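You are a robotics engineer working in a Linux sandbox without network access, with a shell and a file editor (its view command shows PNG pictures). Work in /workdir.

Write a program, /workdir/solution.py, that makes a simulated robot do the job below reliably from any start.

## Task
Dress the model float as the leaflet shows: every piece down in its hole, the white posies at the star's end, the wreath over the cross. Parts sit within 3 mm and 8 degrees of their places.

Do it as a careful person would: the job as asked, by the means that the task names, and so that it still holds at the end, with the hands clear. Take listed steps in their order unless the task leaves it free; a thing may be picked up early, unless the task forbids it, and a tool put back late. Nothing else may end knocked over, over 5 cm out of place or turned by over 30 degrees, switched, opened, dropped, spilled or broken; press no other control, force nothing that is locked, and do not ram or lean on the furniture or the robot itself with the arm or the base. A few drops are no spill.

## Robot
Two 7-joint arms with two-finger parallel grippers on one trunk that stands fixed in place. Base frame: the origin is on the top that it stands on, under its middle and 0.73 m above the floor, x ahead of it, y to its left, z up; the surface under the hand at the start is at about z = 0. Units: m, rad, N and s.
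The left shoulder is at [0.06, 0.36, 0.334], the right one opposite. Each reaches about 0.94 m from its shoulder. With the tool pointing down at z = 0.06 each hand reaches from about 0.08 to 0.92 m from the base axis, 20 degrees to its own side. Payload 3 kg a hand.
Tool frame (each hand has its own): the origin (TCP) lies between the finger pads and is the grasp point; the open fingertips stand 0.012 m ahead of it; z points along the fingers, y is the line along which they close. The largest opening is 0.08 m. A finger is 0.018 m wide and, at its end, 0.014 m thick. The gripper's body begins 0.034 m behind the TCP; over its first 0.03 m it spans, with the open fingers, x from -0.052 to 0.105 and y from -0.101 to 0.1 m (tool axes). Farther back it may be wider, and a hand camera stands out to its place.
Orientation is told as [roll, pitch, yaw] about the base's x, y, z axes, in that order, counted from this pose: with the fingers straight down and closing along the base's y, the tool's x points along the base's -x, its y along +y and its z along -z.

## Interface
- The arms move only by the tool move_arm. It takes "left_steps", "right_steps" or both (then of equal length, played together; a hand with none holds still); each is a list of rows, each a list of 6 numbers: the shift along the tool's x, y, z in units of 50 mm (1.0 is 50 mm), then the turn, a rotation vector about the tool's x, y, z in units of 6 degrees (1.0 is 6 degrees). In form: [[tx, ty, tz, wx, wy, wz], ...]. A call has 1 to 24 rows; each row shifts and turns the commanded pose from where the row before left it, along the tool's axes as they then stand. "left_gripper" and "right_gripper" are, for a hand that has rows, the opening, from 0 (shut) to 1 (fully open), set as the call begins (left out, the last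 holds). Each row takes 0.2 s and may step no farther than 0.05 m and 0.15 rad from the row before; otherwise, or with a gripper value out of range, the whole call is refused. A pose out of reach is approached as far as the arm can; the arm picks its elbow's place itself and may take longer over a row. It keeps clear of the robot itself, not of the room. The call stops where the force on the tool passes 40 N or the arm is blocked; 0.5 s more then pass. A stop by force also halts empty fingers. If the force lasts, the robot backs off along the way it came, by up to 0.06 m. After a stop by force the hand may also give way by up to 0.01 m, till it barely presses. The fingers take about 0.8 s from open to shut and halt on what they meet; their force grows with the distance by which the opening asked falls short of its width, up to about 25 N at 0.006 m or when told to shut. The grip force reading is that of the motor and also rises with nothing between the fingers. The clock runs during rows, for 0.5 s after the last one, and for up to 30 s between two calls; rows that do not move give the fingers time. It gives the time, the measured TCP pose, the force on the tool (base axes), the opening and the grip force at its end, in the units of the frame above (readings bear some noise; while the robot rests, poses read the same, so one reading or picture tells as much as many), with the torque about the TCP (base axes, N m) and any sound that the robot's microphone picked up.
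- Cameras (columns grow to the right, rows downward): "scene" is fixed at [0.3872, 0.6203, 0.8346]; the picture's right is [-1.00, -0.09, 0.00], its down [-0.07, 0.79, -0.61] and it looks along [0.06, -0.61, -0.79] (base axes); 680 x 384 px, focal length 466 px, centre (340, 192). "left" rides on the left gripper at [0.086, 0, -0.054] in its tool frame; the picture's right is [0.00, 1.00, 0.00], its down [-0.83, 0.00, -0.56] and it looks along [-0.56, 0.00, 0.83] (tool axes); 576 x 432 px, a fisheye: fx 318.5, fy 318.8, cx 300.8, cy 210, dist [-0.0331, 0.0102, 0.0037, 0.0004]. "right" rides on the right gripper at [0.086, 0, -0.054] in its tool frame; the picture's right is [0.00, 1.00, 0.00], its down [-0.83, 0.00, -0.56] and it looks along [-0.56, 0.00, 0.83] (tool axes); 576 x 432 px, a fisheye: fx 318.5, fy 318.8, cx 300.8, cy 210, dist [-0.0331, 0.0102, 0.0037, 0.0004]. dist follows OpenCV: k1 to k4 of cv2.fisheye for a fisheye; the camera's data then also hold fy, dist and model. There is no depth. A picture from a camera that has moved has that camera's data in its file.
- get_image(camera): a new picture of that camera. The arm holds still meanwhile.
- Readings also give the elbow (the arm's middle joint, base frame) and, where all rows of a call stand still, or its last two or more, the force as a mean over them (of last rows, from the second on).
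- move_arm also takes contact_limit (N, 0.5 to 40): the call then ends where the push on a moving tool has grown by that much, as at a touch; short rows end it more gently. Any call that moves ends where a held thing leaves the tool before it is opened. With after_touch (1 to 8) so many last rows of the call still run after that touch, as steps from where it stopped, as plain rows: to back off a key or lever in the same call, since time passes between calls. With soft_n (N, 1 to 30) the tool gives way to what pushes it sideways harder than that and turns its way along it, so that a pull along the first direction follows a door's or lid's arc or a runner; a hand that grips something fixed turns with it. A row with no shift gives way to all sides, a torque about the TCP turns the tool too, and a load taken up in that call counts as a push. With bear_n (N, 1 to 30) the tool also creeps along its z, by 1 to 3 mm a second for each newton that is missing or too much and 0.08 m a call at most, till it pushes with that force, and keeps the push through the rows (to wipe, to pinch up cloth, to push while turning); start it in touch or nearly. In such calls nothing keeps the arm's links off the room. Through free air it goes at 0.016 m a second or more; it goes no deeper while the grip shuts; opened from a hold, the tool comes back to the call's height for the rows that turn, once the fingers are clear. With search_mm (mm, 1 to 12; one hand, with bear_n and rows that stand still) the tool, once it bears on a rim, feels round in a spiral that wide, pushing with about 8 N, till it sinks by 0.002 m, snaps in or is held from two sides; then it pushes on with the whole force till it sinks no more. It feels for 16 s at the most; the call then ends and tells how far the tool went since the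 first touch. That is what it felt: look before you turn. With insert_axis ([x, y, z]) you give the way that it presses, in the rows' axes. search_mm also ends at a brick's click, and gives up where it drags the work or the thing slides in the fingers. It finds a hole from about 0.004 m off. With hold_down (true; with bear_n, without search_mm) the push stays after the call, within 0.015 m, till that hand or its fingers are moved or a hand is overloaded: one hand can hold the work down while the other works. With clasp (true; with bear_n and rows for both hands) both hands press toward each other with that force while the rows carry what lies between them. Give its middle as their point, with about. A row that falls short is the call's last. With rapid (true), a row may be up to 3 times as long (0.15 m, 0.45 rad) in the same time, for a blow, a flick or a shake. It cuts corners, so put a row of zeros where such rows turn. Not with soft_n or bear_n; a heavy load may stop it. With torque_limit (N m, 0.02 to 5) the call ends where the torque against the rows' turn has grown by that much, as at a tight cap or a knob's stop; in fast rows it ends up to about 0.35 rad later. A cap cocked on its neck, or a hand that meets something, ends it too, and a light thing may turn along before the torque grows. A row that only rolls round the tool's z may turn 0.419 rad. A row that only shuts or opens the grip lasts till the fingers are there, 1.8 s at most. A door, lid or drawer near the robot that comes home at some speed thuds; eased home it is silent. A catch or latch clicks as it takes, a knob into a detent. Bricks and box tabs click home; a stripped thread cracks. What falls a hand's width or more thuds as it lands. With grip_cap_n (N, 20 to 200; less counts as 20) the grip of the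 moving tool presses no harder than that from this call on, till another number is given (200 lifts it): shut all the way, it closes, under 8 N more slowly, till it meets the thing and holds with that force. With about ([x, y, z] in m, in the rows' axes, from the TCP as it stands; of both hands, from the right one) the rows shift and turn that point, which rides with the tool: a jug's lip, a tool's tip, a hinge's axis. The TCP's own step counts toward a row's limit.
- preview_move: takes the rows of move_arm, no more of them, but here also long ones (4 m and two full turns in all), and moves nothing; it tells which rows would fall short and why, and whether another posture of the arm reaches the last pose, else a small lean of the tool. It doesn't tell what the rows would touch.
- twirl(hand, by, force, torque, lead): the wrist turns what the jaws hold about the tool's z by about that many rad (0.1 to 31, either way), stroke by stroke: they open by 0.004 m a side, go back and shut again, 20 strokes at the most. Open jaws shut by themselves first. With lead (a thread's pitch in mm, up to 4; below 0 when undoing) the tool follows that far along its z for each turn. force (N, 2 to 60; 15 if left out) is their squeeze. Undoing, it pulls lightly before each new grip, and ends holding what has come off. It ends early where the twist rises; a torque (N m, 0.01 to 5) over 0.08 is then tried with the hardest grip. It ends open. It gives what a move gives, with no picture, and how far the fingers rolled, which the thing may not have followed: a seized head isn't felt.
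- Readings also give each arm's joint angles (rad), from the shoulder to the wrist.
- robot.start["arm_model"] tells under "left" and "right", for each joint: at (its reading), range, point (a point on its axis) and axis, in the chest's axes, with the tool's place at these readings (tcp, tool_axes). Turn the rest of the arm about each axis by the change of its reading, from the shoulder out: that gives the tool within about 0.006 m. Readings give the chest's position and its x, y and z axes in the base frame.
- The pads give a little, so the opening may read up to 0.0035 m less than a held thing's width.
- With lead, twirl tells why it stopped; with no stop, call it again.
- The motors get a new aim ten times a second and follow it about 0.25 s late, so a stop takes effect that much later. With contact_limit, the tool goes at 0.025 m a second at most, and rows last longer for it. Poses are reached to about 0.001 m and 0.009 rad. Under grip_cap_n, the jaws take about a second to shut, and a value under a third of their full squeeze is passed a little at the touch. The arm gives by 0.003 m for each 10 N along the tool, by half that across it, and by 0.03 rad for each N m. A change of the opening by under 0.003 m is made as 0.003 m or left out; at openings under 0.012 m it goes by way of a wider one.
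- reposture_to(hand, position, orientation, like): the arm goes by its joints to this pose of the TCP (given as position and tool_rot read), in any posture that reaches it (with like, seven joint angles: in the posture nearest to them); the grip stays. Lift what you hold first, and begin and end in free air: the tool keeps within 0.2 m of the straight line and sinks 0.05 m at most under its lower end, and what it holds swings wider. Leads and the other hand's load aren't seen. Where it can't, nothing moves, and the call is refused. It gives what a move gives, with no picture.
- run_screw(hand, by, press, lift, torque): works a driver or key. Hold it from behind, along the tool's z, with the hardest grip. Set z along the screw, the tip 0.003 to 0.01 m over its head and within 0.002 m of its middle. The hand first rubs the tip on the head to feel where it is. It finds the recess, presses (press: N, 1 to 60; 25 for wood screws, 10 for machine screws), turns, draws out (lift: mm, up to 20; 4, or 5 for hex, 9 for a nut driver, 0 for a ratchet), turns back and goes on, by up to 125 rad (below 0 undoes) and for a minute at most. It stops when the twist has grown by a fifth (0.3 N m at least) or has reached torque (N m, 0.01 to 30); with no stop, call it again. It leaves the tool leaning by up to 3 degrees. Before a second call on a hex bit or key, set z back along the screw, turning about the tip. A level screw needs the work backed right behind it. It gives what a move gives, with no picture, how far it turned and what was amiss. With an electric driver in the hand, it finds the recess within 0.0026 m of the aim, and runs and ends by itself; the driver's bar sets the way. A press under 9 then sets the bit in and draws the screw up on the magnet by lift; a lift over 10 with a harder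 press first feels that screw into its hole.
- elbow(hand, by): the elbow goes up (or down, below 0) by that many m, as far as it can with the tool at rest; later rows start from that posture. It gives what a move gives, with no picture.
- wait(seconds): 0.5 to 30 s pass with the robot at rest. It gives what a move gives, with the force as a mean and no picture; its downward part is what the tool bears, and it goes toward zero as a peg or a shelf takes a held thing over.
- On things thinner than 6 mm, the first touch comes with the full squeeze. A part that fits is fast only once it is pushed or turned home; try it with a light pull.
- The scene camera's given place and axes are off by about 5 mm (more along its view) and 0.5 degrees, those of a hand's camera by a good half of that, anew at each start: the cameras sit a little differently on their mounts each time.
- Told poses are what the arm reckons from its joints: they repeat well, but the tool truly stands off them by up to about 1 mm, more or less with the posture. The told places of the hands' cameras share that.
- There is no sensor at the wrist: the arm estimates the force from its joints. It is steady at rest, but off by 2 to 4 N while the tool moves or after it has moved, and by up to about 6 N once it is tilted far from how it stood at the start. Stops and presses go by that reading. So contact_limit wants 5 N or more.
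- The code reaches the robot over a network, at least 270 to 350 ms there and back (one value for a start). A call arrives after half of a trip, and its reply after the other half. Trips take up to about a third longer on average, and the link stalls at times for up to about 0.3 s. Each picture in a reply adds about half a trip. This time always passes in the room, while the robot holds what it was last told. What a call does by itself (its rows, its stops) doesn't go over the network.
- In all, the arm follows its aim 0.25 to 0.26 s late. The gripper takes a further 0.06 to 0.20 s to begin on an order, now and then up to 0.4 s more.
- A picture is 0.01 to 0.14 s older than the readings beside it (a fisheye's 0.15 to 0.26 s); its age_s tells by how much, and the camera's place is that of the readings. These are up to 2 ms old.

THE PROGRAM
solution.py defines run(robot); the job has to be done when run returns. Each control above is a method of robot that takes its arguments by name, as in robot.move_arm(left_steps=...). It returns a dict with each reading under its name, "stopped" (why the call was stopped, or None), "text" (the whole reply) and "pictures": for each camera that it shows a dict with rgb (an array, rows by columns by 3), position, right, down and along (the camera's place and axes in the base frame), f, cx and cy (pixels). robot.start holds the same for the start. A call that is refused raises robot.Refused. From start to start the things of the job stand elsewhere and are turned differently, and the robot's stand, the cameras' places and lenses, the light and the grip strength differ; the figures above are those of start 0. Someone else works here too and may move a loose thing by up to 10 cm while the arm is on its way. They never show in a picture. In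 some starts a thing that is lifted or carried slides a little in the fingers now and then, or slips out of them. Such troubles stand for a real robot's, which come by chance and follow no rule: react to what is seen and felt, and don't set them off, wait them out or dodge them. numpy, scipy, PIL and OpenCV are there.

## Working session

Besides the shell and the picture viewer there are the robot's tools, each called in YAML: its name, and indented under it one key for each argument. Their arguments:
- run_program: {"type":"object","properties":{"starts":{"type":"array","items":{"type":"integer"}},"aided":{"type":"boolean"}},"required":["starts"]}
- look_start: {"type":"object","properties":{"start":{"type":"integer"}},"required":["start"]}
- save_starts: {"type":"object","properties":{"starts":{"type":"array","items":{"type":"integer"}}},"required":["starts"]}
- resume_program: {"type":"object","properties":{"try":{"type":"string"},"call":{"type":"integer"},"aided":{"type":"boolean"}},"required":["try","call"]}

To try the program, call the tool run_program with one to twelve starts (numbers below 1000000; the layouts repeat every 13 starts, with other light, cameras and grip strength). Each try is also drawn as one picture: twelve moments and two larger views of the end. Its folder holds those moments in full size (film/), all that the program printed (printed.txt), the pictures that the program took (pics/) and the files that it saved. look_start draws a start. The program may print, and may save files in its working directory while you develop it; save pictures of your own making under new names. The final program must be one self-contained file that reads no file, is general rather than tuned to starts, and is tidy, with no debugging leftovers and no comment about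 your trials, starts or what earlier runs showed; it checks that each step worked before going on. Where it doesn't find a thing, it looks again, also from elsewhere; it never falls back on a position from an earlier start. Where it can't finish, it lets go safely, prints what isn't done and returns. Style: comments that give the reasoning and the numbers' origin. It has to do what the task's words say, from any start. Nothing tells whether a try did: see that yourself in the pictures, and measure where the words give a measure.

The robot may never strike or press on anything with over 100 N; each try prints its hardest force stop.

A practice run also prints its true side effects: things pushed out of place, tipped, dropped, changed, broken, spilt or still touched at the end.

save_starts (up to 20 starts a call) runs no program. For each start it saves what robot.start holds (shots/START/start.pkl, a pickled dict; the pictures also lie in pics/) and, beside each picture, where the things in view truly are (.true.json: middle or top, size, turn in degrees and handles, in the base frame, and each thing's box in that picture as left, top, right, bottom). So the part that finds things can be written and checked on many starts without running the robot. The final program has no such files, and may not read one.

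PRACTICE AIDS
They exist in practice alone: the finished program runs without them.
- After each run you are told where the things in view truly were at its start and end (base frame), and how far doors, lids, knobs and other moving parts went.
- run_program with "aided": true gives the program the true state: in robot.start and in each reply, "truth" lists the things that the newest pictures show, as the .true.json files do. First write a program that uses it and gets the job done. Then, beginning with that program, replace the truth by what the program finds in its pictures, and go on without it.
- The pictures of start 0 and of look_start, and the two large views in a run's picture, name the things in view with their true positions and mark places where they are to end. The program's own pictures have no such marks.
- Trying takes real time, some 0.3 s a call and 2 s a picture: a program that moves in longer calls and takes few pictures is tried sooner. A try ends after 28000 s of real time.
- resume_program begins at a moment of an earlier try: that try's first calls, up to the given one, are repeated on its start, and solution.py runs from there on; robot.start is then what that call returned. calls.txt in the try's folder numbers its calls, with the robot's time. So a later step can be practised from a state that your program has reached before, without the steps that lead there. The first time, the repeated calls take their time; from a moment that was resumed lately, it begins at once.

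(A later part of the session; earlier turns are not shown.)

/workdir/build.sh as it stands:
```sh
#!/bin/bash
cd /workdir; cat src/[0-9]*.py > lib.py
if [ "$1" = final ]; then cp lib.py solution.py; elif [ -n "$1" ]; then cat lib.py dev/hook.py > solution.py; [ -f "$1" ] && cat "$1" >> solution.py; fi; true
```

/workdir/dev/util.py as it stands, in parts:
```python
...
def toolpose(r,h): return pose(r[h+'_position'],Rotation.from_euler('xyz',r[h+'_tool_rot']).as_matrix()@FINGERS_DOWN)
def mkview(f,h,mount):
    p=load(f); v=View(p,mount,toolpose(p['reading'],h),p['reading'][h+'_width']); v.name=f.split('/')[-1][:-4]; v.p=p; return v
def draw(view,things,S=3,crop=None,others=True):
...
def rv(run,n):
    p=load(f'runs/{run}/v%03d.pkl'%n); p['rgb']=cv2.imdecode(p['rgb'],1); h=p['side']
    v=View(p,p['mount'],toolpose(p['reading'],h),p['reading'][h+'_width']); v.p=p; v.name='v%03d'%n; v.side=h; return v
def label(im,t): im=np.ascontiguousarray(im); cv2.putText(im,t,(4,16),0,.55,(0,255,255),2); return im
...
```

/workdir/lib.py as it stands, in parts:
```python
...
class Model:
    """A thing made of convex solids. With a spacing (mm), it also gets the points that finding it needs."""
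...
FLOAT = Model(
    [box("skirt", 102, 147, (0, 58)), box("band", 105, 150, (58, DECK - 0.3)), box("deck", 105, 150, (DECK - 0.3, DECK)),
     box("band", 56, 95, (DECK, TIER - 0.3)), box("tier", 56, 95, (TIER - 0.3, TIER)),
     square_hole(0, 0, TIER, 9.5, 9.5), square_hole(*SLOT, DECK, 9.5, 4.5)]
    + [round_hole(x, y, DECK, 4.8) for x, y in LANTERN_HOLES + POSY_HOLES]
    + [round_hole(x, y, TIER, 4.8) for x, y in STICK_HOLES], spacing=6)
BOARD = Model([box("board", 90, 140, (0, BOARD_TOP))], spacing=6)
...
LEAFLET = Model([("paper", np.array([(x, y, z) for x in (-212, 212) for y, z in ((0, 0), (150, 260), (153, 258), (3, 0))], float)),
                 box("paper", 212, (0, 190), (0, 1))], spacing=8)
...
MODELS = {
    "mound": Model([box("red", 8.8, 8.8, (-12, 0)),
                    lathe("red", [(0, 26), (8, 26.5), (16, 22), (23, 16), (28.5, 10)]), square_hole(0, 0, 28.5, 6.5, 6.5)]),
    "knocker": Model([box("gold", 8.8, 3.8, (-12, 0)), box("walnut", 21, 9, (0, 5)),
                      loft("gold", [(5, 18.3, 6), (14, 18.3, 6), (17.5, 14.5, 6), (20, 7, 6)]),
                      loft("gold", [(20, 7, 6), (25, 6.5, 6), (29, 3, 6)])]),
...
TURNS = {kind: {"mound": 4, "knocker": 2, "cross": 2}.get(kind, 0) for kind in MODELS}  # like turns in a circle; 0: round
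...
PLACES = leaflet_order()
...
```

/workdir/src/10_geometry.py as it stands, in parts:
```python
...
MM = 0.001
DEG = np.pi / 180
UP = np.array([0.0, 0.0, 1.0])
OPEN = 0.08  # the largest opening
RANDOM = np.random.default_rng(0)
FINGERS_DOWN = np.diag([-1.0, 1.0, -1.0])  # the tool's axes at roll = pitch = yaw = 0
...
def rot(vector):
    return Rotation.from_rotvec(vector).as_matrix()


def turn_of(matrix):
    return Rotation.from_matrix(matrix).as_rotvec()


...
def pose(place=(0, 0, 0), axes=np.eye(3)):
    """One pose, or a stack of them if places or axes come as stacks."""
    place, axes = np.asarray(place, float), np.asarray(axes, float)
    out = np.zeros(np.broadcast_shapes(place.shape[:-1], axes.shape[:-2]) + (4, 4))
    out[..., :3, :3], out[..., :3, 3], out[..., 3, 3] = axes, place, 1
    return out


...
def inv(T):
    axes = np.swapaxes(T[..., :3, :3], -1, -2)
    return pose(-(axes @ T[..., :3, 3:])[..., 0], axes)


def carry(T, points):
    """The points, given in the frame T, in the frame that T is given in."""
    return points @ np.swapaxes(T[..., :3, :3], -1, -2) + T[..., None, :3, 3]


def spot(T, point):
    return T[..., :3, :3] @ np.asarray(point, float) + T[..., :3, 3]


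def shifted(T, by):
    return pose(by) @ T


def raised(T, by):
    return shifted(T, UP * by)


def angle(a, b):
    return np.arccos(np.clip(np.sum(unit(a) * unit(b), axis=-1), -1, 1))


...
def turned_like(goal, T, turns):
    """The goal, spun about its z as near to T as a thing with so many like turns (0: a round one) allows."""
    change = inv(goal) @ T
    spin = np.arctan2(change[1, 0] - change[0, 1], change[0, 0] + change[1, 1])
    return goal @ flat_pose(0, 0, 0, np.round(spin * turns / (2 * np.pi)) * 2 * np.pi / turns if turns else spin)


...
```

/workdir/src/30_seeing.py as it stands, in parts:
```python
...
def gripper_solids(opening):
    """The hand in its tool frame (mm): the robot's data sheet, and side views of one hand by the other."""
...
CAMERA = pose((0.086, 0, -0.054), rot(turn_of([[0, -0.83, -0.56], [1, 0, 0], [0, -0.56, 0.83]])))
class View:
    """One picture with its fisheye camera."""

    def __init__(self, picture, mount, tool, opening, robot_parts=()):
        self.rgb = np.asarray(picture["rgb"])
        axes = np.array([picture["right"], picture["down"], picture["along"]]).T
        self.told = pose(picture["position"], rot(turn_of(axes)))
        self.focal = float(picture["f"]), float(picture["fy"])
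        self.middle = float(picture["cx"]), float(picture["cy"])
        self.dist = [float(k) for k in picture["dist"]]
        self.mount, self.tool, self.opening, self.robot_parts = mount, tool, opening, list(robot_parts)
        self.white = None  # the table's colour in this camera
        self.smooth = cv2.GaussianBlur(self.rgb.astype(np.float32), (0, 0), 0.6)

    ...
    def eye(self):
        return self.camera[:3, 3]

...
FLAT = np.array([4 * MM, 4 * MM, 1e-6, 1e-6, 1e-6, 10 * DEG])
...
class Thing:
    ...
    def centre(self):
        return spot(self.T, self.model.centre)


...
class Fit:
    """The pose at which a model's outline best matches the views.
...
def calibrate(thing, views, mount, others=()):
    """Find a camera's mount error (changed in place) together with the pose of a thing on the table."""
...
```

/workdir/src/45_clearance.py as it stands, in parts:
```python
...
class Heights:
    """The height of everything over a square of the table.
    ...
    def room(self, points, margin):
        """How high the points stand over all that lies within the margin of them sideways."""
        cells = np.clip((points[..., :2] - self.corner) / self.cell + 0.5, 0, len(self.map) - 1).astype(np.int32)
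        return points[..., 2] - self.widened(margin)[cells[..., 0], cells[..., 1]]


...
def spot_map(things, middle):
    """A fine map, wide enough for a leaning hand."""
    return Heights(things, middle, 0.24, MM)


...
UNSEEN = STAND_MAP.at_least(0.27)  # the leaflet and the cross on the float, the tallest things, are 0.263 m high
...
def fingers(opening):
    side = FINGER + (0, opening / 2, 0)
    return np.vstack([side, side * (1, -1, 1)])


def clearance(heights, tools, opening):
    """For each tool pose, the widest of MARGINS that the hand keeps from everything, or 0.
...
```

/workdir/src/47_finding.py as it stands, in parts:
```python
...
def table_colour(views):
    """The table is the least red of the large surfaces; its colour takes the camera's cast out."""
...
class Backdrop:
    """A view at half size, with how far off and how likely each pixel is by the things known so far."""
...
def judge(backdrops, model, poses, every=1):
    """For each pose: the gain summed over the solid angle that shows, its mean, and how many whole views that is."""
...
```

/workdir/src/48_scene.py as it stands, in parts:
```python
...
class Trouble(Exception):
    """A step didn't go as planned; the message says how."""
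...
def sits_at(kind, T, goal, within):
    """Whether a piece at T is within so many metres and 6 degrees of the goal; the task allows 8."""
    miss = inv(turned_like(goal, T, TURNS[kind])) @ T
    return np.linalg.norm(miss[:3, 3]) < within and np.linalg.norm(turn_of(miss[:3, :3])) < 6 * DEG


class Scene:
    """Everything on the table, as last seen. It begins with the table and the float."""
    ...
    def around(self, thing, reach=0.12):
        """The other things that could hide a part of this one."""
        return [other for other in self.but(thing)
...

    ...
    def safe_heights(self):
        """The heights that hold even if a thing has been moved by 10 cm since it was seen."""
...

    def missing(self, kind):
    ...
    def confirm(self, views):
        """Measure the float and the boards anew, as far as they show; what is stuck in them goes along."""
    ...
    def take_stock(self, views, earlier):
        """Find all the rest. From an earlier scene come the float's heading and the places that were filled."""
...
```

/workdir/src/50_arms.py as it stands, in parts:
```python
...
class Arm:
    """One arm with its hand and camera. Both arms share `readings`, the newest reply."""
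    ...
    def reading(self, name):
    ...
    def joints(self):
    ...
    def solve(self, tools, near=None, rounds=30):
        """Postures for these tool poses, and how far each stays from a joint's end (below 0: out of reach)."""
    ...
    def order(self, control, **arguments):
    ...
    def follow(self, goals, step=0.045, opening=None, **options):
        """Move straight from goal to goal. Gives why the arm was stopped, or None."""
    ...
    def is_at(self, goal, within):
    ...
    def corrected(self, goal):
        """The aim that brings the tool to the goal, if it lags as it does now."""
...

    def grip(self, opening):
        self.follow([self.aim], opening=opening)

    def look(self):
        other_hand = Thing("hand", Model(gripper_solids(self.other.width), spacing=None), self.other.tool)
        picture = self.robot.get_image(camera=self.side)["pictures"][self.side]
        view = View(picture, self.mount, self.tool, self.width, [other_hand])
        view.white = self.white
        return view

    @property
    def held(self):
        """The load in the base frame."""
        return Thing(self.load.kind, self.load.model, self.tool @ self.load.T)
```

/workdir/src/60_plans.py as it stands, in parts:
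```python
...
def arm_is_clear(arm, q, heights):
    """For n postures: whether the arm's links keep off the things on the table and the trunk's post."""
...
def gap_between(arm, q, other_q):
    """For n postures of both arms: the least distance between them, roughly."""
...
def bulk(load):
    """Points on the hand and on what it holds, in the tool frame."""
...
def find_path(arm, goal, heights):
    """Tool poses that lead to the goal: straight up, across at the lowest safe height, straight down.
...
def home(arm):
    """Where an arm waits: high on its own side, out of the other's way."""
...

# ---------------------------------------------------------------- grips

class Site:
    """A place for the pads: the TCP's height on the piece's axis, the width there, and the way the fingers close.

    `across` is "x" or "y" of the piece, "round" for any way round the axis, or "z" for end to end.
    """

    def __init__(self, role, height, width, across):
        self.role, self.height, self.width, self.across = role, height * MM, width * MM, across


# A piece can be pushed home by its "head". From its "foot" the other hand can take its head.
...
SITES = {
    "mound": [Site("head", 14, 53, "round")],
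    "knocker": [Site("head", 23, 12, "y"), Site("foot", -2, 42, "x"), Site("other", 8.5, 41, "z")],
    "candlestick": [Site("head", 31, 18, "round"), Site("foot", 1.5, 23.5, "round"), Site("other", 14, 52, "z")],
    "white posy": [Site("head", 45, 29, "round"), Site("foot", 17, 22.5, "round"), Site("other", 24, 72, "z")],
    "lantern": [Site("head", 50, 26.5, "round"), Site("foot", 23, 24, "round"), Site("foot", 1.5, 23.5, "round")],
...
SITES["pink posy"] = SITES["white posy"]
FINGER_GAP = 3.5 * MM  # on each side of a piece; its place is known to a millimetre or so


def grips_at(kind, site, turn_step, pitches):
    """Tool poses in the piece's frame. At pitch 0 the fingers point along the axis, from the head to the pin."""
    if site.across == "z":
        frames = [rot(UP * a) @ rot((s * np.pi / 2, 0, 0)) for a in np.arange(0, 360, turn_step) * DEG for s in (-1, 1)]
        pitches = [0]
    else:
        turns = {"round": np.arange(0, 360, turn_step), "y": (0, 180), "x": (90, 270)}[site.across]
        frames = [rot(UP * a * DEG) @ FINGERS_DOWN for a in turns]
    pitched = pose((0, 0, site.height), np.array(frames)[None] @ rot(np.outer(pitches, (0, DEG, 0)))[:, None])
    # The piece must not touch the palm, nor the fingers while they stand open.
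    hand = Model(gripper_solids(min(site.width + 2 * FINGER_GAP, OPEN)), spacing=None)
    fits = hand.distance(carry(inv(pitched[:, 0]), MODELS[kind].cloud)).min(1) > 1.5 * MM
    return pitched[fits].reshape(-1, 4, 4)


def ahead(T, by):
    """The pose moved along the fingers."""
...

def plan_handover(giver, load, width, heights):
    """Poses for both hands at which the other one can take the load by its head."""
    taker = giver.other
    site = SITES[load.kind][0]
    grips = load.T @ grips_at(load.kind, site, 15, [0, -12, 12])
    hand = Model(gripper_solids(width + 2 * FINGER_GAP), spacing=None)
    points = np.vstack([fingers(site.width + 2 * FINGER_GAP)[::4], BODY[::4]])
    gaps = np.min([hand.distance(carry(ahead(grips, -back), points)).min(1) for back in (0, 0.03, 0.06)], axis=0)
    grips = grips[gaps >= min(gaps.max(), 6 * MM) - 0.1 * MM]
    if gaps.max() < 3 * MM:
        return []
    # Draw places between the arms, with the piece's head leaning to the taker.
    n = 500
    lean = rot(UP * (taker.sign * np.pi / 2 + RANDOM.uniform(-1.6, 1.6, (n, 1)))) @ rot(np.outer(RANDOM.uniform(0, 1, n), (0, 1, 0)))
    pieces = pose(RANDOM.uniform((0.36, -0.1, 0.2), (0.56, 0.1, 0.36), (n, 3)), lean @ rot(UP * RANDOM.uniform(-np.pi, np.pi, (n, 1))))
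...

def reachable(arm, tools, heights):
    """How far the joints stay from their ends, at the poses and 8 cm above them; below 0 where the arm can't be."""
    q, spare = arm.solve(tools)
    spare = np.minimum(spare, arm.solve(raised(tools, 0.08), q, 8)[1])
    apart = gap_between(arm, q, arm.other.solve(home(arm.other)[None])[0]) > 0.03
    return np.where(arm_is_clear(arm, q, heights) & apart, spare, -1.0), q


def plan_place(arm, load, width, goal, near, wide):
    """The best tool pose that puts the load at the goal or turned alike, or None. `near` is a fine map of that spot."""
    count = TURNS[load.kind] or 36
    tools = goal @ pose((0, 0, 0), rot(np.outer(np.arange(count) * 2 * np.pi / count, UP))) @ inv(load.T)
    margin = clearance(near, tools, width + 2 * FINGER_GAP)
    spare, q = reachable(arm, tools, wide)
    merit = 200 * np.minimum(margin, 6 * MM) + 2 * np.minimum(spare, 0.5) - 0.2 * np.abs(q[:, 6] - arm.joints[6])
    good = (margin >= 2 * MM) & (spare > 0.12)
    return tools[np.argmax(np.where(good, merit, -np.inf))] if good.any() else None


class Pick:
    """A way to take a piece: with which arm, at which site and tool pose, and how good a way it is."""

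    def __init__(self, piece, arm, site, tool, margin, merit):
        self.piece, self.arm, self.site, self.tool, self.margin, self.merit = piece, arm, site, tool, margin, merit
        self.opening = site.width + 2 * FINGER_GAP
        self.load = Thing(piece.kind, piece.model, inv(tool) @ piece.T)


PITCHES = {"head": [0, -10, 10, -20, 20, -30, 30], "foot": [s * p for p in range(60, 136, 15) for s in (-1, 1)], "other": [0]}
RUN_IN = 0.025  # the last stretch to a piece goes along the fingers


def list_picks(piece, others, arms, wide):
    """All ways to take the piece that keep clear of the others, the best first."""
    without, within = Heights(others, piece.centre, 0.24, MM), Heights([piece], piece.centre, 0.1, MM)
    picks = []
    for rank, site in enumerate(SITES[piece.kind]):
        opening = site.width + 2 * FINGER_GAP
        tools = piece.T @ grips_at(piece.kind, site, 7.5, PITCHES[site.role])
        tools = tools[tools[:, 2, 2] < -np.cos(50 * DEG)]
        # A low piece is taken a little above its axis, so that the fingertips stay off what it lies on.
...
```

```bash
cd /workdir && python - <<'EOF'
def sub(f,a,b,n=1):
    s=open(f).read(); assert s.count(a)>=1,(f,a); open(f,'w').write(s.replace(a,b) if n==0 else s.replace(a,b,n))
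f='src/30_seeing.py'
sub(f,'def __init__(self, picture, mount, tool, opening, robot_parts=()):','def __init__(self, picture, mount, white, tool, opening, robot_parts=()):')
sub(f,'''        self.mount, self.tool, self.opening, self.robot_parts = mount, tool, opening, list(robot_parts)
        self.white = None  # the table's colour in this camera
''','''        self.mount, self.white = mount, white  # the arm's own arrays, so what is learnt later holds here too
        self.tool, self.opening, self.robot_parts = tool, opening, list(robot_parts)
''')
f='src/50_arms.py'
sub(f,"self.white = None         # the table's colour in this camera","self.white = np.ones(3)   # the table's colour in this camera")
sub(f,'''        view = View(picture, self.mount, self.tool, self.width, [other_hand])
        view.white = self.white
        return view
''','''        return View(picture, self.mount, self.white, self.tool, self.width, [other_hand])
''')
sub(f,'''    def grip(self, opening):
        self.follow([self.aim], opening=opening)
''','''    def grip(self, opening):
        self.follow([self.aim], opening=opening)

    def feel_to(self, goals, step=0.02):
        """Move through the goals till the hand touches something. 6 N is just over the force reading's drift."""
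        self.follow([self.corrected(goal) for goal in goals], step, contact_limit=6)
        return self.is_at(goals[-1], 3 * MM)

    def feel_for_hole(self):
        """Bear on a rim and feel round it in a spiral, straight down whichever way the hand leans."""
        self.order("move_arm", **{self.side + "_steps": [[0] * 6] * 3}, bear_n=8, search_mm=4,
                   insert_axis=(-UP @ self.tool[:3, :3]).tolist())
        self.aim = self.tool

    def straighten(self):
        """Bring the elbow back to the posture that the plans count on; it drifts as the arm moves."""
        q = self.solve(self.aim[None])[0][0]
        if np.abs(q - self.joints).max() > 0.4:
            self.order("reposture_to", hand=self.side, position=self.aim[:3, 3].tolist(), like=q.tolist(),
                       orientation=Rotation.from_matrix(self.aim[:3, :3] @ FINGERS_DOWN).as_euler("xyz").tolist())
''')
f='src/60_plans.py'
sub(f,'''# ---------------------------------------------------------------- grips
''','''def reachable(arm, tools, heights):
    """How far the joints stay from their ends, at the poses and 8 cm above them; below 0 where the arm can't be."""
    q, spare = arm.solve(tools)
    spare = np.minimum(spare, arm.solve(raised(tools, 0.08), q, 8)[1])
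    apart = gap_between(arm, q, arm.other.solve(home(arm.other)[None])[0]) > 0.03
    return np.where(arm_is_clear(arm, q, heights) & apart, spare, -1.0), q


def heading_of(tool):
    """The way that the hand's camera faces."""
    return np.arctan2(-tool[0, 1], tool[1, 1])


def viewpoint(arm, target, heading, lean, distance, heights, scenery=None):
    """A tool pose from which the camera looks at the target, as near to the wish as the arm and the things allow."""
    turn, tilt = np.mgrid[-np.pi:np.pi:24j, -0.3:0.3:3j].reshape(2, -1)
    turn -= turn[np.abs(turn).argmin()]
    looking_down = np.array([[0, 1, 0], [1, 0, 0], [0, 0, -1]])
    axes = rot(np.outer(heading + turn, UP)) @ rot(np.outer(lean + tilt, (0, -1, 0))) @ looking_down
    reach = np.full(len(turn), float(distance))
    for _ in range(4):
        tools = pose(target - axes[:, :, 2] * reach[:, None], axes) @ inv(CAMERA)
        short = 0.017 - heights.room(carry(tools, bulk(arm.load)), 0.025).min(1)
        reach += np.clip(short + MM, 0, 0.2) / -axes[:, 2, 2]
    spare, q = reachable(arm, tools, heights)
    merit = -np.abs(turn) - np.abs(tilt) - 8 * reach + 2 * np.minimum(spare, 0.4)
    if scenery:
        sight = target - axes[:, None, :, 2] * np.arange(0.05, 0.25, 0.01)[:, None]
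        merit -= 3 * (scenery.room(sight, 0).min(1) < 0)
    good = (spare > 0.12) & (short < 0)
    if not good.any():
        raise Trouble(f"the {arm.side} camera can't be brought over that spot")
    return tools[np.argmax(np.where(good, merit, -np.inf))]


def clear_above(tool, load, heights, least):
    """The pose raised by so much at least, and till the hand and its load are over all that is near."""
    return raised(tool, max(least, 0.017 - heights.room(carry(tool, bulk(load)), 0.025).min()))


# ---------------------------------------------------------------- grips
''')
s=open(f).read()
a=s.index('def reachable',s.index('def plan_handover')); b=s.index('def plan_place'); s=s[:a]+s[b:]
open(f,'w').write(s)
sub(f,'''        self.role, self.height, self.width, self.across = role, height * MM, width * MM, across
''','''        self.role, self.height, self.width, self.across = role, height * MM, width * MM, across
        self.opening = min(self.width + 2 * FINGER_GAP, OPEN)
''')
sub(f,'''FINGER_GAP = 3.5 * MM  # on each side of a piece; its place is known to a millimetre or so
''','')
sub(f,'''class Site:''','''FINGER_GAP = 3.5 * MM  # on each side of a piece; its place is known to a millimetre or so


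class Site:''')
sub(f,'gripper_solids(min(site.width + 2 * FINGER_GAP, OPEN))','gripper_solids(site.opening)')
sub(f,'def plan_handover(giver, load, width, heights):','def plan_handover(giver, load, heights):')
sub(f,'gripper_solids(width + 2 * FINGER_GAP)','gripper_solids(load.opening)')
sub(f,'fingers(site.width + 2 * FINGER_GAP)','fingers(site.opening)')
s=open(f).read()
s=s[:s.index('def plan_place')]+'''def plan_place(arm, load, goal, near, wide):
    """The best tool pose that puts the load at the goal or turned alike, or None. `near` is a fine map of that spot."""
    count = TURNS[load.kind] or 36
    tools = goal @ pose((0, 0, 0), rot(np.outer(np.arange(count) * 2 * np.pi / count, UP))) @ inv(load.T)
    if tools[0, 2, 2] > -np.cos(58 * DEG):
        return None
    margin = clearance(near, tools, load.opening)
    spare, q = reachable(arm, tools, wide)
    merit = 200 * np.minimum(margin, 6 * MM) + 2 * np.minimum(spare, 0.5) - 0.2 * np.abs(q[:, 6] - arm.joints[6])
    good = (margin >= 2 * MM) & (spare > 0.12)
    return tools[np.argmax(np.where(good, merit, -np.inf))] if good.any() else None


class Load(Thing):
    """A piece in the fingers, posed in the tool frame: as it was gripped, and as it was last seen."""

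    def __init__(self, piece, tool, site, opening):
        T = inv(tool) @ piece.T
        super().__init__(piece.kind, piece.model, shifted(T, -spot(T, UP * site.height) * (0, 1, 0)))  # the pads centre it
        self.gripped, self.opening = self.T, opening


class Pick:
    """A way to take a piece: with which arm, at which site and tool pose, and how good a way it is."""

    def __init__(self, piece, arm, site, tool, margin, merit):
        self.piece, self.arm, self.site, self.tool, self.margin, self.merit = piece, arm, site, tool, margin, merit
        self.opening = site.opening

    @property
    def load(self):
        return Load(self.piece, self.tool, self.site, self.opening)


PITCHES = {"head": [0] + [s * p for p in range(10, 51, 10) for s in (-1, 1)],
           "foot": [s * p for p in range(60, 136, 15) for s in (-1, 1)], "other": [0]}
RUN_IN = 0.025  # the last stretch to a piece goes along the fingers


def list_picks(piece, others, arms, wide):
    """All ways to take the piece that keep clear of the others, the best first."""
    without, within = spot_map(others, piece.centre), Heights([piece], piece.centre, 0.1, MM)
    picks = []
    for rank, site in enumerate(SITES[piece.kind]):
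        opening = site.opening
        tools = piece.T @ grips_at(piece.kind, site, 7.5, PITCHES[site.role])
        tools = tools[tools[:, 2, 2] < -np.cos(51 * DEG)]
        # A low piece is taken a little above its axis, so that the fingertips stay off what it lies on.
        short = 1.6 * MM - without.room(carry(tools, fingers(opening)[::3]), 0).min(1, initial=1)
        tools = ahead(tools, np.maximum(short, 0) / tools[:, 2, 2])[short < 6 * MM]
        margin = np.minimum(clearance(without, tools, opening), clearance(without, ahead(tools, -RUN_IN), opening))
        margin *= within.room(carry(ahead(tools, -RUN_IN), fingers(opening)[::3]), MM).min(1, initial=1) > 0
        tools, margin = tools[margin >= 2 * MM], margin[margin >= 2 * MM]
        # An upright hand is the easiest to place with, and its camera should look down rather than along.
        merit = (300 * np.minimum(margin, 4.5 * MM) + 50 * margin - 2.5 * angle(tools[:, :3, 2], -UP) + 0.5 * tools[:, 2, 0]
                 - 0.3 * rank - {"head": 0, "foot": 3, "other": 6}[site.role])
        for arm in arms if len(tools) else []:
            spare, q = reachable(arm, tools, wide)
            ease = 2 * np.minimum(spare, 0.4) - 0.1 * np.abs(q[:, 6] - arm.joints[6]) + arm.sign * piece.centre[1]
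            picks += [Pick(piece, arm, site, tools[k], margin[k], merit[k] + ease[k]) for k in np.flatnonzero(spare > 0.12)]
    return sorted(picks, key=lambda pick: -pick.merit)
'''
open(f,'w').write(s)
sub('dev/util.py',"v=View(p,mount,toolpose","v=View(p,mount,np.ones(3),toolpose")
sub('dev/util.py',"v=View(p,p['mount'],toolpose(p['reading'],h),p['reading'][h+'_width']);","o='left' if h=='right' else 'right'; v=View(p,p['mount'],p.get('white',np.ones(3)),toolpose(p['reading'],h),p['reading'][h+'_width'],[Thing('hand',Model(gripper_solids(p['reading'][o+'_width']),spacing=None),toolpose(p['reading'],o))]);")
EOF
cat > src/70_job.py <<'EOF'


# ---------------------------------------------------------------- the job

# The sweep over the table: the spot that a camera looks at, its heading (degrees) and its lean (rad).
# Each part of the table shows in three pictures or more, and the headings differ enough to calibrate by.
SWEEP = {"right": [(0.66, -0.3, 45, 0), (0.7, -0.15, 0, 0.15), (0.55, -0.38, -45, 0),
                   (0.43, 0, -60, 0.1), (0.43, 0, 45, 0), (0.43, 0.02, 110, 0.3)],
         "left": [(0.3, 0.3, 0, 0.1), (0.45, 0.02, 45, 0), (0.43, 0, -45, 0),
                  (0.4, 0.02, -120, 0.2), (0.15, 0.17, -135, 0.25), (0.2, 0.2, -45, 0)]}
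# How far a piece may be from where it was gripped (tool axes), and how far from a guess once it has slid.
FIRM = np.array([1 * MM, 1.5 * MM, 1 * MM, 2 * DEG, 1.5 * DEG, 5 * DEG])
SLID = np.array([4 * MM, 1.5 * MM, 4 * MM, 3 * DEG, 8 * DEG, 8 * DEG])
PATIENCE = 6  # setbacks with one place before it is left open


class Job:
    def __init__(self, robot):
        readings = dict(robot.start)
        self.arms = left, right = [Arm(robot, side, readings) for side in ("left", "right")]
        left.other, right.other = right, left
        self.scene = None
        self.setbacks = dict.fromkeys(PLACES, 0)

    # ------------------------------------------------------------ moving and looking

    def go(self, arm, goal, heights, opening=None):
        path = find_path(arm, goal, heights)
        if stopped := (arm.follow(path, opening=opening) if path else "there is no clear way"):
            raise Trouble(f"the {arm.side} hand didn't get to its aim: {stopped}")

    def park(self, arm, heights):
        if not arm.is_at(home(arm), 0.01):
            self.go(arm, home(arm), heights)
            arm.straighten()

    def look(self, arm, expected=None):
        """A picture, in which the load is measured first: it may have slid."""
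        view = arm.look()
        if arm.load:
            self.find_load(arm, view, expected)
        view.robot_parts += [holder.held for holder in self.arms if holder.load]
        return view

    def look_at(self, arm, target, heading, lean=0.45, distance=0.2, heights=None):
        """Take the camera over a target; unless told otherwise, so high that a thing that was moved isn't hit."""
        scenery = None if heights is UNSEEN else self.scene.heights()
        heights = heights or self.scene.safe_heights()
        self.park(arm.other, heights)
        self.go(arm, viewpoint(arm, np.asarray(target), heading, lean, distance, heights, scenery), heights,
                opening=None if arm.load else OPEN)
        return self.look(arm)

    def find_load(self, arm, view, expected):
        load, tool = arm.load, arm.tool
        if arm.width < 4 * MM:  # the thinnest part of any piece is an 8 mm pin
            arm.load = None
            raise Trouble(f"the {load.kind} has slipped out of the fingers")
        others = self.scene.around(arm.held, 0)
        best = Fit(load.model, tool @ load.gripped, [view], FIRM, tool, others, spreads=(5, 2.5, 1.5))
        if best.support < 0.55:
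            # It slides between the pads and turns about the line that they close along.
            slides = RANDOM.normal(size=(1500, 6)) * (7 * MM, 0, 11 * MM, 0, 12 * DEG, 0)
            poses = tool @ pose(slides[:, :3], rot(slides[:, 3:])) @ load.gripped
            backdrop = [Backdrop(view, self.scene.table, self.scene.things)]
            guesses = list(poses[np.argsort(-judge(backdrop, load.model, poses, every=2)[0])[:6]])
            guesses += [tool @ load.gripped] + ([] if expected is None else [expected])
            slid = max((Fit(load.model, T, [view], SLID, tool, others, spreads=(6, 4, 2.5, 1.5)) for T in guesses),
                       key=lambda fit: fit.support)
            if slid.support > best.support + 0.12:
                best, load.gripped = slid, inv(tool) @ slid.T
        load.T = inv(tool) @ best.T
        load.support = best.support

    # ------------------------------------------------------------ taking stock

    def survey(self):
        """Look over the whole table from above all that can stand on it."""
        sweeps = {}
        for arm in self.arms:
            shift = RANDOM.uniform(-25, 25) if self.scene else 0  # a second sweep shouldn't miss what the first did
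            sweeps[arm] = [self.look_at(arm, (x, y, 0), (heading + shift) * DEG, lean, 0.39, UNSEEN)
                           for x, y, heading, lean in SWEEP[arm.side]]
        views = [view for arm in self.arms for view in sweeps[arm]]
        untuned = [arm for arm in self.arms[::-1] if not arm.calibrated]
        for arm in untuned:
            arm.mount[:], arm.white[:] = np.eye(4), table_colour(sweeps[arm])
        scene = Scene(views, self.arms)
        for arm in untuned:
            calibrate(scene.float, sweeps[arm], arm.mount)
        scene.take_stock(views, self.scene)
        self.scene = scene
        for arm in untuned:
            self.tune(arm, sweeps[arm])

    def tune(self, arm, far_views):
        """Near views of the float tell a camera's shift on its mount from its turn; far ones alone can't."""
        scene, facing_in = self.scene, -arm.sign * 45 * DEG
        views = [self.look_at(arm, spot(scene.float.T, (0, 0, 0.09)), facing_in + turn * DEG, lean, 0.19, scene.heights())
                 for turn, lean in ((-90, 0.5), (0, 0.3), (90, 0.5))]
        calibrate(scene.float, far_views + views, arm.mount, scene.but(scene.float))
        for view in views:
            scene.confirm([view])
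        arm.calibrated = True

    # ------------------------------------------------------------ taking a piece

    def choose_pick(self, pieces, places, arms):
        """The best way to take one of the pieces that also leads on to its place."""
        scene, wide = self.scene, self.scene.heights()
        picks = [pick for piece in pieces for pick in list_picks(piece, scene.but(piece), arms, wide)]
        whim = 0.5 * self.setbacks[places[0]]  # after a setback, not the same way again
        tried = set()
        for pick in sorted(picks, key=lambda pick: -pick.merit + whim * RANDOM.normal()):
            load = pick.load
            like = (pick.arm, pick.site, *np.round(load.T[:3, 2], 1), round(load.T[2, 3] / (3 * MM)),
                    *np.round(load.T[:3, 0] * bool(TURNS[load.kind]), 1))
            if like not in tried:
                tried.add(like)
                if (pick.site.role == "other" or pick.site.role == "head" and self.choose_place(pick.arm, load, places)
                        or pick.site.role == "foot" and plan_handover(pick.arm, load, scene.safe_heights())):
                    return pick
        return None

    def measure(self, piece, views):
        """Find the piece and what stands near it as this hand's camera sees them."""
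        scene = self.scene
        scene.confirm(views[-1:])
        for other in scene.loose:
            if other is not piece and other.slack is FLAT and np.linalg.norm(other.centre - piece.centre) < 0.16:
                fit = Fit(other.model, other.T, views[-1:], FLAT / 2, others=scene.around(other))
                if fit.count > 25 and fit.support > 0.55:
                    other.T = fit.T
        fit = scene.fit(piece, views[-1:] if piece.slack is FLAT else views, spreads=(6, 4, 2, 1.5))
        if fit.support < 0.35:
            raise Trouble(f"the {piece.kind} isn't where it was")

    def take(self, pick, places):
        arm, piece, scene = pick.arm, pick.piece, self.scene
        # One view places a piece that rests on a known level; a leaning one needs views from several sides.
        views = [self.look_at(arm, piece.centre, heading_of(pick.tool) + turn * DEG)
                 for turn in ((0,) if piece.slack is FLAT else (-70, 70, 0))]
        self.measure(piece, views)
        for _ in range(3):
            if not (pick := self.choose_pick([piece], places, [arm])):
                return
            hover = clear_above(ahead(pick.tool, -RUN_IN), None, scene.heights(), 0.03)
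            self.go(arm, hover, scene.heights(), pick.opening)
            before = piece.T
            views.append(self.look(arm))
            self.measure(piece, views)
            shift = spot(piece.T - before, UP * pick.site.height)
            if np.linalg.norm(shift) < 2 * MM:
                break
        tool = shifted(pick.tool, shift)
        if not arm.feel_to([ahead(tool, -RUN_IN), tool]):
            arm.follow([ahead(arm.aim, -0.01)])
            raise Trouble(f"the hand met something on its way to the {piece.kind}")
        self.close_on(arm, piece, pick.site, pick.opening)
        scene.loose.remove(piece)
        arm.follow([raised(arm.aim, 0.03)], step=0.006)
        self.look(arm)

    def close_on(self, arm, piece, site, opening):
        arm.grip(0)
        if abs(arm.width - site.width) > 5 * MM:  # the pads give by up to 3.5 mm
            arm.grip(opening)
            arm.follow([ahead(arm.aim, -RUN_IN)])
            raise Trouble(f"the fingers didn't close on the {piece.kind} as they should")
        arm.load = Load(piece, arm.tool, site, opening)

    def hand_over(self, giver, give, take):
        """The other hand takes the piece by its head, from where its own camera sees it."""
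        taker, load, site, heights = giver.other, giver.load, SITES[giver.load.kind][0], self.scene.safe_heights()
        planned, grip = load.T, inv(give @ load.T) @ take
        self.park(taker, heights)
        self.go(giver, give, heights)
        self.look(giver)
        if not sits_at(load.kind, load.T, planned, 2.5 * MM):
            return  # it has slid, so the meeting is planned anew
        piece, views = giver.held, []
        self.go(taker, ahead(piece.T @ grip, -0.09), heights, site.opening)
        try:
            for back in (0.035, 0):
                views.append(taker.look())
                fit = Fit(piece.model, giver.held.T, views, np.array([2.5 * MM] * 3 + [2 * DEG] * 3), spreads=(6, 4, 2, 1.5))
                if fit.support < 0.35:
                    raise Trouble(f"the {load.kind} isn't where the {giver.side} hand should hold it")
                piece.T = fit.T if TURNS[load.kind] else turned_like(fit.T, piece.T, 0)
                if not taker.feel_to([ahead(piece.T @ grip, -back)]):
                    raise Trouble("the hands met")
            self.close_on(taker, piece, site, site.opening)
        except Trouble:
            taker.follow([ahead(take, -0.1)], step=0.02)
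            raise
        giver.load = None
        giver.grip(load.opening + 4 * MM)
        giver.follow([ahead(giver.aim, -0.08)], step=0.02)
        self.park(giver, heights)
        self.look(taker)

    # ------------------------------------------------------------ putting it in

    def choose_place(self, arm, load, places):
        """The first of the places that the load can be put into, and the tool's pose for that."""
        scene = self.scene
        for place in places:
            if place.kind == load.kind:
                goal = scene.goal(place)
                tool = plan_place(arm, load, goal, spot_map(scene.things, goal[:3, 3]), scene.heights())
                if tool is not None:
                    return place, tool
        return None

    def measure_goal(self, place, view):
        """Where the piece is to end as this camera sees it; what carries it stands a little loose in its own hole."""
        scene = self.scene
        scene.confirm([view])
        if not place.on:
            return scene.goal(place)
        carrier = scene.seated[place.on]
        play = np.array([MM, MM, 1e-6, 1 * DEG, 1 * DEG, 3 * DEG])
        fit = Fit(carrier.model, carrier.T, [view], play, carrier.T, scene.around(carrier), spreads=(4, 2, 1.5))
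        return (fit.T if fit.support > 0.4 else carrier.T) @ inv(place.on.T) @ place.T

    def seat(self, arm, place, tool):
        scene, load = self.scene, arm.load
        scene.confirm([self.look_at(arm, scene.goal(place)[:3, 3], heading_of(tool))])
        if not (choice := self.choose_place(arm, load, [place])):
            return
        goal, tool = scene.goal(place), choice[1]
        near = spot_map(scene.things, goal[:3, 3])
        depth = -near.room(carry(goal, load.model.cloud), MM).min()  # how far it has to go in
        self.go(arm, clear_above(tool, load, scene.heights(), depth + 0.02), scene.heights())
        for lift in (depth + 4 * MM, -2 * MM):
            goal = turned_like(self.measure_goal(place, self.look(arm)), arm.held.T, TURNS[load.kind])
            tool = goal @ inv(load.T)
            if not clearance(near, tool[None], load.opening)[0]:
                return  # it has slid, so the way in is planned anew
            arm.feel_to([raised(tool, max(depth + 4 * MM, arm.tool[2, 3] - tool[2, 3])), raised(tool, lift)], step=0.02 if lift > 0 else 0.004)
        if arm.tool[2, 3] - tool[2, 3] > 3 * MM:
            arm.feel_for_hole()
        self.look(arm, expected=goal)
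        if not sits_at(load.kind, arm.held.T, goal, 3.5 * MM):
            arm.follow([raised(arm.aim, depth + 0.02)], step=0.006)
            raise Trouble(f"the {load.kind} doesn't go into its place")
        arm.load = None
        arm.grip(load.opening)
        arm.follow([raised(arm.aim, 0.05)], step=0.0125)
        view = self.look(arm)
        piece = Thing(load.kind, load.model, goal, SETTLED * (1, 1, 1, 1, 1, 4))
        fit = scene.fit(piece, [view], spreads=(4, 2, 1.5))
        if fit.support < 0.35 or not sits_at(load.kind, piece.T, goal, 2.5 * MM):
            raise Trouble(f"the {load.kind} didn't stay in its place")
        scene.seat(place)

    # ------------------------------------------------------------ the whole

    def due(self):
        """The open places of the first step that has any, but for those given up."""
        places = [place for place in PLACES if place not in self.scene.seated and self.setbacks[place] < PATIENCE
                  and (not place.on or place.on in self.scene.seated)]
        return [place for place in places if place.step == places[0].step]

    def advance(self, places):
        """Do the next thing toward filling one of the places."""
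        scene = self.scene
        if arm := next((arm for arm in self.arms if arm.load), None):
            if choice := self.choose_place(arm, arm.load, places):
                self.seat(arm, *choice)
            elif meetings := plan_handover(arm, arm.load, scene.safe_heights()):
                self.hand_over(arm, *meetings[0])
            else:
                raise NotImplementedError("lay down")
            return
        pieces = [piece for piece in scene.loose if any(piece.kind == place.kind for place in places)]
        pick = self.choose_pick(pieces, places, self.arms)
        if pick and pick.site.role != "other":
            self.take(pick, places)
        else:
            print("no way to take", places[0].kind)
            for place in places:
                self.setbacks[place] = PATIENCE

    def run(self):
        surveyed, places = False, []
        for _ in range(200):
            try:
                if not surveyed:
                    self.survey()
                    surveyed = True
                if not (places := self.due()):
                    break
                self.advance(places)
            except Trouble as trouble:
                print(f"Setback: {trouble}.")
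                surveyed = False
                if places:
                    self.setbacks[places[0]] += 1
        for arm in self.arms:
            self.park(arm, UNSEEN)


def run(robot):
    Job(robot).run()
EOF
cat > dev/hook.py <<'EOF'

# ---- dev hook
import pickle as _pk, time as _tm, sys as _sys, builtins as _bi, functools as _ft
np.set_printoptions(precision=2,suppress=True,linewidth=220)
_log=open('log.txt','w',buffering=1)
def log(*a): _bi.print(*a,file=_log)
def print(*a): _bi.print(f'[{_N[0]}]',*a); log('PRINT',*a)
_order=Arm.order; _look=Arm.look; _N=[0,0]; _J=[None]; _TR=[None]
def _o(self,control,**k):
    _N[0]+=1; st=_order(self,control,**k); r=self.readings
    rows=k.get(self.side+'_steps',[]); opt={a.replace(self.side+'_','')[:4]:(round(b,2) if isinstance(b,float) else b) for a,b in k.items() if not a.endswith('_steps') and a not in('like','position','orientation','hand','insert_axis')}
    log(f"    [{_N[0]}] t{r['t']:.0f} {self.side[0]} {control[:4]} n{len(rows)}",*[f'{a}={b}' for a,b in opt.items()],(self.tool[:3,3]*1e3).round(1),'q',self.joints.round(1),'F',self.reading('force').round(0),'w%.1f'%(self.width*1e3),(st or '')[:110].replace('the force on the tool changed by as much as was asked','TOUCH').split(';')[0], r['text'][r['text'].find('search'):][:200] if 'search_mm' in k else '', 'SOUND '+str(r.get('sound')) if r.get('sound') else '')
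    return st
def _l(self,*a,**k):
    _N[0]+=1; _N[1]+=1; r=self.robot.get_image
    class P:
        def get_image(s,**kw):
            x=r(**kw); p=dict(x['pictures'][self.side]); p['reading']={a:b for a,b in self.readings.items() if a not in('pictures','truth','arm_model','text')}; p['truth']=_TR[0]=x.get('truth'); p['mount']=self.mount.copy(); p['white']=self.white.copy(); p['side']=self.side
            p['load']=None if self.load is None else (self.load.kind,self.load.T,self.load.gripped)
            S=_J[0].scene; p['things']=[(t.kind,t.T,t.slack is FLAT) for t in S.things] if S else []
            q=dict(p); q['rgb']=cv2.imencode('.png',np.asarray(p['rgb']))[1]; _pk.dump(q,open('v%03d.pkl'%_N[1],'wb')); return x
    keep=self.robot; self.robot=P()
    try: v=_look(self,*a,**k)
    finally: self.robot=keep
    v.name='v%03d'%_N[1]; log(f'    [{_N[0]}] look',self.side,v.name); return v
Arm.order=_o; Arm.look=_l
_NAME={id(m):k for k,m in [*MODELS.items(),('float',FLOAT),('board',BOARD),('leaflet',LEAFLET)]}
_fit=Fit.__init__
def _f(self,model,T,views,*a,**k):
    _fit(self,model,T,views,*a,**k)
    f=_sys._getframe(1); who=f.f_code.co_name
    if who=='fit': who=f.f_back.f_code.co_name
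    if who in('rate','<genexpr>') or self.count==0: return
    c=spot(self.T,model.centre); d=(c-spot(T,model.centre))*1e3; tr=''
    for t in _TR[0] or []:
        if _NAME[id(model)].split()[-1] in t['name'] and np.linalg.norm(c-t['centre'])<.02: tr='true-err %s'%((c-t['centre'])*1e3).round(1)
    log(f'      fit {who} {_NAME[id(model)]} n{self.count} s{self.support:.2f} w{self.weakest:.2f} d{d.round(1)} r{(turn_of(self.T[:3,:3]@T[:3,:3].T)/DEG).round(1)}',tr)
Fit.__init__=_f
def _d(x):
    if isinstance(x,Pick): return f"<{x.piece.kind} {(x.piece.centre*1e3).round()} {x.arm.side} {x.site.role}{x.site.height*1e3:.0f} m{x.margin*1e3:.1f} tilt{angle(x.tool[:3,2],-UP)/DEG:.0f} op{x.opening*1e3:.0f}>"
    if isinstance(x,Arm): return x.side
    if isinstance(x,Place): return f'{x.kind}@{(x.T[:2,3]*1e3).round()}'
    if isinstance(x,Thing): return f'{x.kind}{(x.centre*1e3).round()}'
    return ''
def _wrap(name):
    fn=getattr(Job,name,None)
    if fn is None: return
    def w(self,*a,**k):
        _J[0]=self; t=_tm.process_time()
        if name not in('choose_pick','find_load','run'): log('>',name,*map(_d,a))
        r=fn(self,*a,**k)
        if name=='choose_pick': log('  chose',_d(r),'%.1fs'%(_tm.process_time()-t))
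        if name=='find_load': L=a[0].load; log('      load',L.kind,(L.T[:3,3]*1e3).round(1),L.T[:3,2].round(3),'s%.2f'%L.support)
        if name=='tune': log('  mount',(a[0].mount[:3,3]*1e3).round(1),(turn_of(a[0].mount[:3,:3])/DEG).round(2))
        if name=='survey':
            S=self.scene; log('  scene float',(S.float.T[:2,3]*1e3).round(),round(np.arctan2(S.float.T[1,0],S.float.T[0,0])/DEG,1),'boards',len(S.boards),'seated',len(S.seated),'missing',{k:S.missing(k) for k in MODELS if S.missing(k)},'odd',[_d(p)+('' if p.slack is FLAT else 'FREE') for p in S.loose if p.T[2,2]<.99],'cpu %.0f'%(_tm.process_time()-t))
        return r
    setattr(Job,name,w)
for _n in 'run survey tune choose_pick take hand_over seat find_load lay_down push search'.split(): _wrap(_n)
EOF
./build.sh dev && python -c "import solution" && rm log.txt
```

```text
(no output)
```

run_program:
  starts: [7]
  aided: true

```text
start 7: the program crashed; ended at 193 s after 71 calls; force stops 0; side effects: may mound is still touched; picture: runs/010_start7/film.png
truly, at the start (base frame, m): model float middle [0.42, 0.043, 0.054], turned 132.0 degrees; white posy middle [0.732, -0.217, 0.013], turned 134.0 degrees; pink posy middle [0.666, -0.123, 0.044], turned 138.0 degrees; brass knocker middle [0.62, -0.082, 0.029], turned 138.0 degrees; gilt candlestick middle [0.67, -0.313, 0.026], turned -131.0 degrees; gilt candlestick middle [0.696, -0.248, 0.026], turned 165.0 degrees; little taper middle [0.574, -0.132, 0.037], turned 138.0 degrees; little lantern middle [0.621, -0.266, 0.054], turned 138.0 degrees; little lantern middle [0.575, -0.224, 0.054], turned 138.0 degrees; little taper middle [0.529, -0.183, 0.037], turned 138.0 degrees; wooden cross middle [0.53, -0.275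, 0.076], turned 138.0 degrees; yellow wreath middle [0.356, 0.205, 0.027], turned 135.0 degrees; pink posy middle [0.313, 0.249, 0.044], turned 135.0 degrees; white posy middle [0.269, 0.293, 0.044], turned 135.0 degrees; little taper middle [0.308, 0.157, 0.037], turned 135.0 degrees; gilt candlestick middle [0.264, 0.201, 0.034], turned 135.0 degrees
truly, at the end (base frame, m): model float middle [0.42, 0.043, 0.054], turned 132.0 degrees; white posy middle [0.732, -0.217, 0.013], turned 134.0 degrees; pink posy middle [0.666, -0.123, 0.044], turned 138.0 degrees; brass knocker middle [0.515, 0.127, 0.089], turned 133.0 degrees; gilt candlestick middle [0.67, -0.313, 0.026], turned -131.0 degrees; gilt candlestick middle [0.696, -0.248, 0.026], turned 165.0 degrees; little taper middle [0.574, -0.132, 0.037], turned 138.0 degrees; little lantern middle [0.621, -0.266, 0.054], turned 138.0 degrees; little lantern middle [0.575, -0.224, 0.054], turned 138.0 degrees; little taper middle [0.529, -0.183, 0.037], turned 138.0 degrees; wooden cross middle [0.53, -0.275, 0.076], turned 138.0 degrees; yellow wreath middle [0.356, 0.205, 0.027], turned 135.0 degrees; pink posy middle [0.312, 0.249, 0.044], turned 135.0 degrees; white posy middle [0.269, 0.293, 0.044], turned 135.0 degrees; little taper middle [0.308, 0.157, 0.037], turned 135.0 degrees; gilt candlestick middle [0.264, 0.201, 0.034], turned 135.0 degrees
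Traceback (most recent call last):
  File "solution.py", line 1755, in run
    Job(robot).run()
    ~~~~~~~~~~~~~~^^
  File "solution.py", line 1806, in w
    r=fn(self,*a,**k)
  File "solution.py", line 1744, in run
    self.advance(places)
    ~~~~~~~~~~~~^^^^^^^^
  File "solution.py", line 1724, in advance
    raise NotImplementedError("lay down")
NotImplementedError: lay down
```

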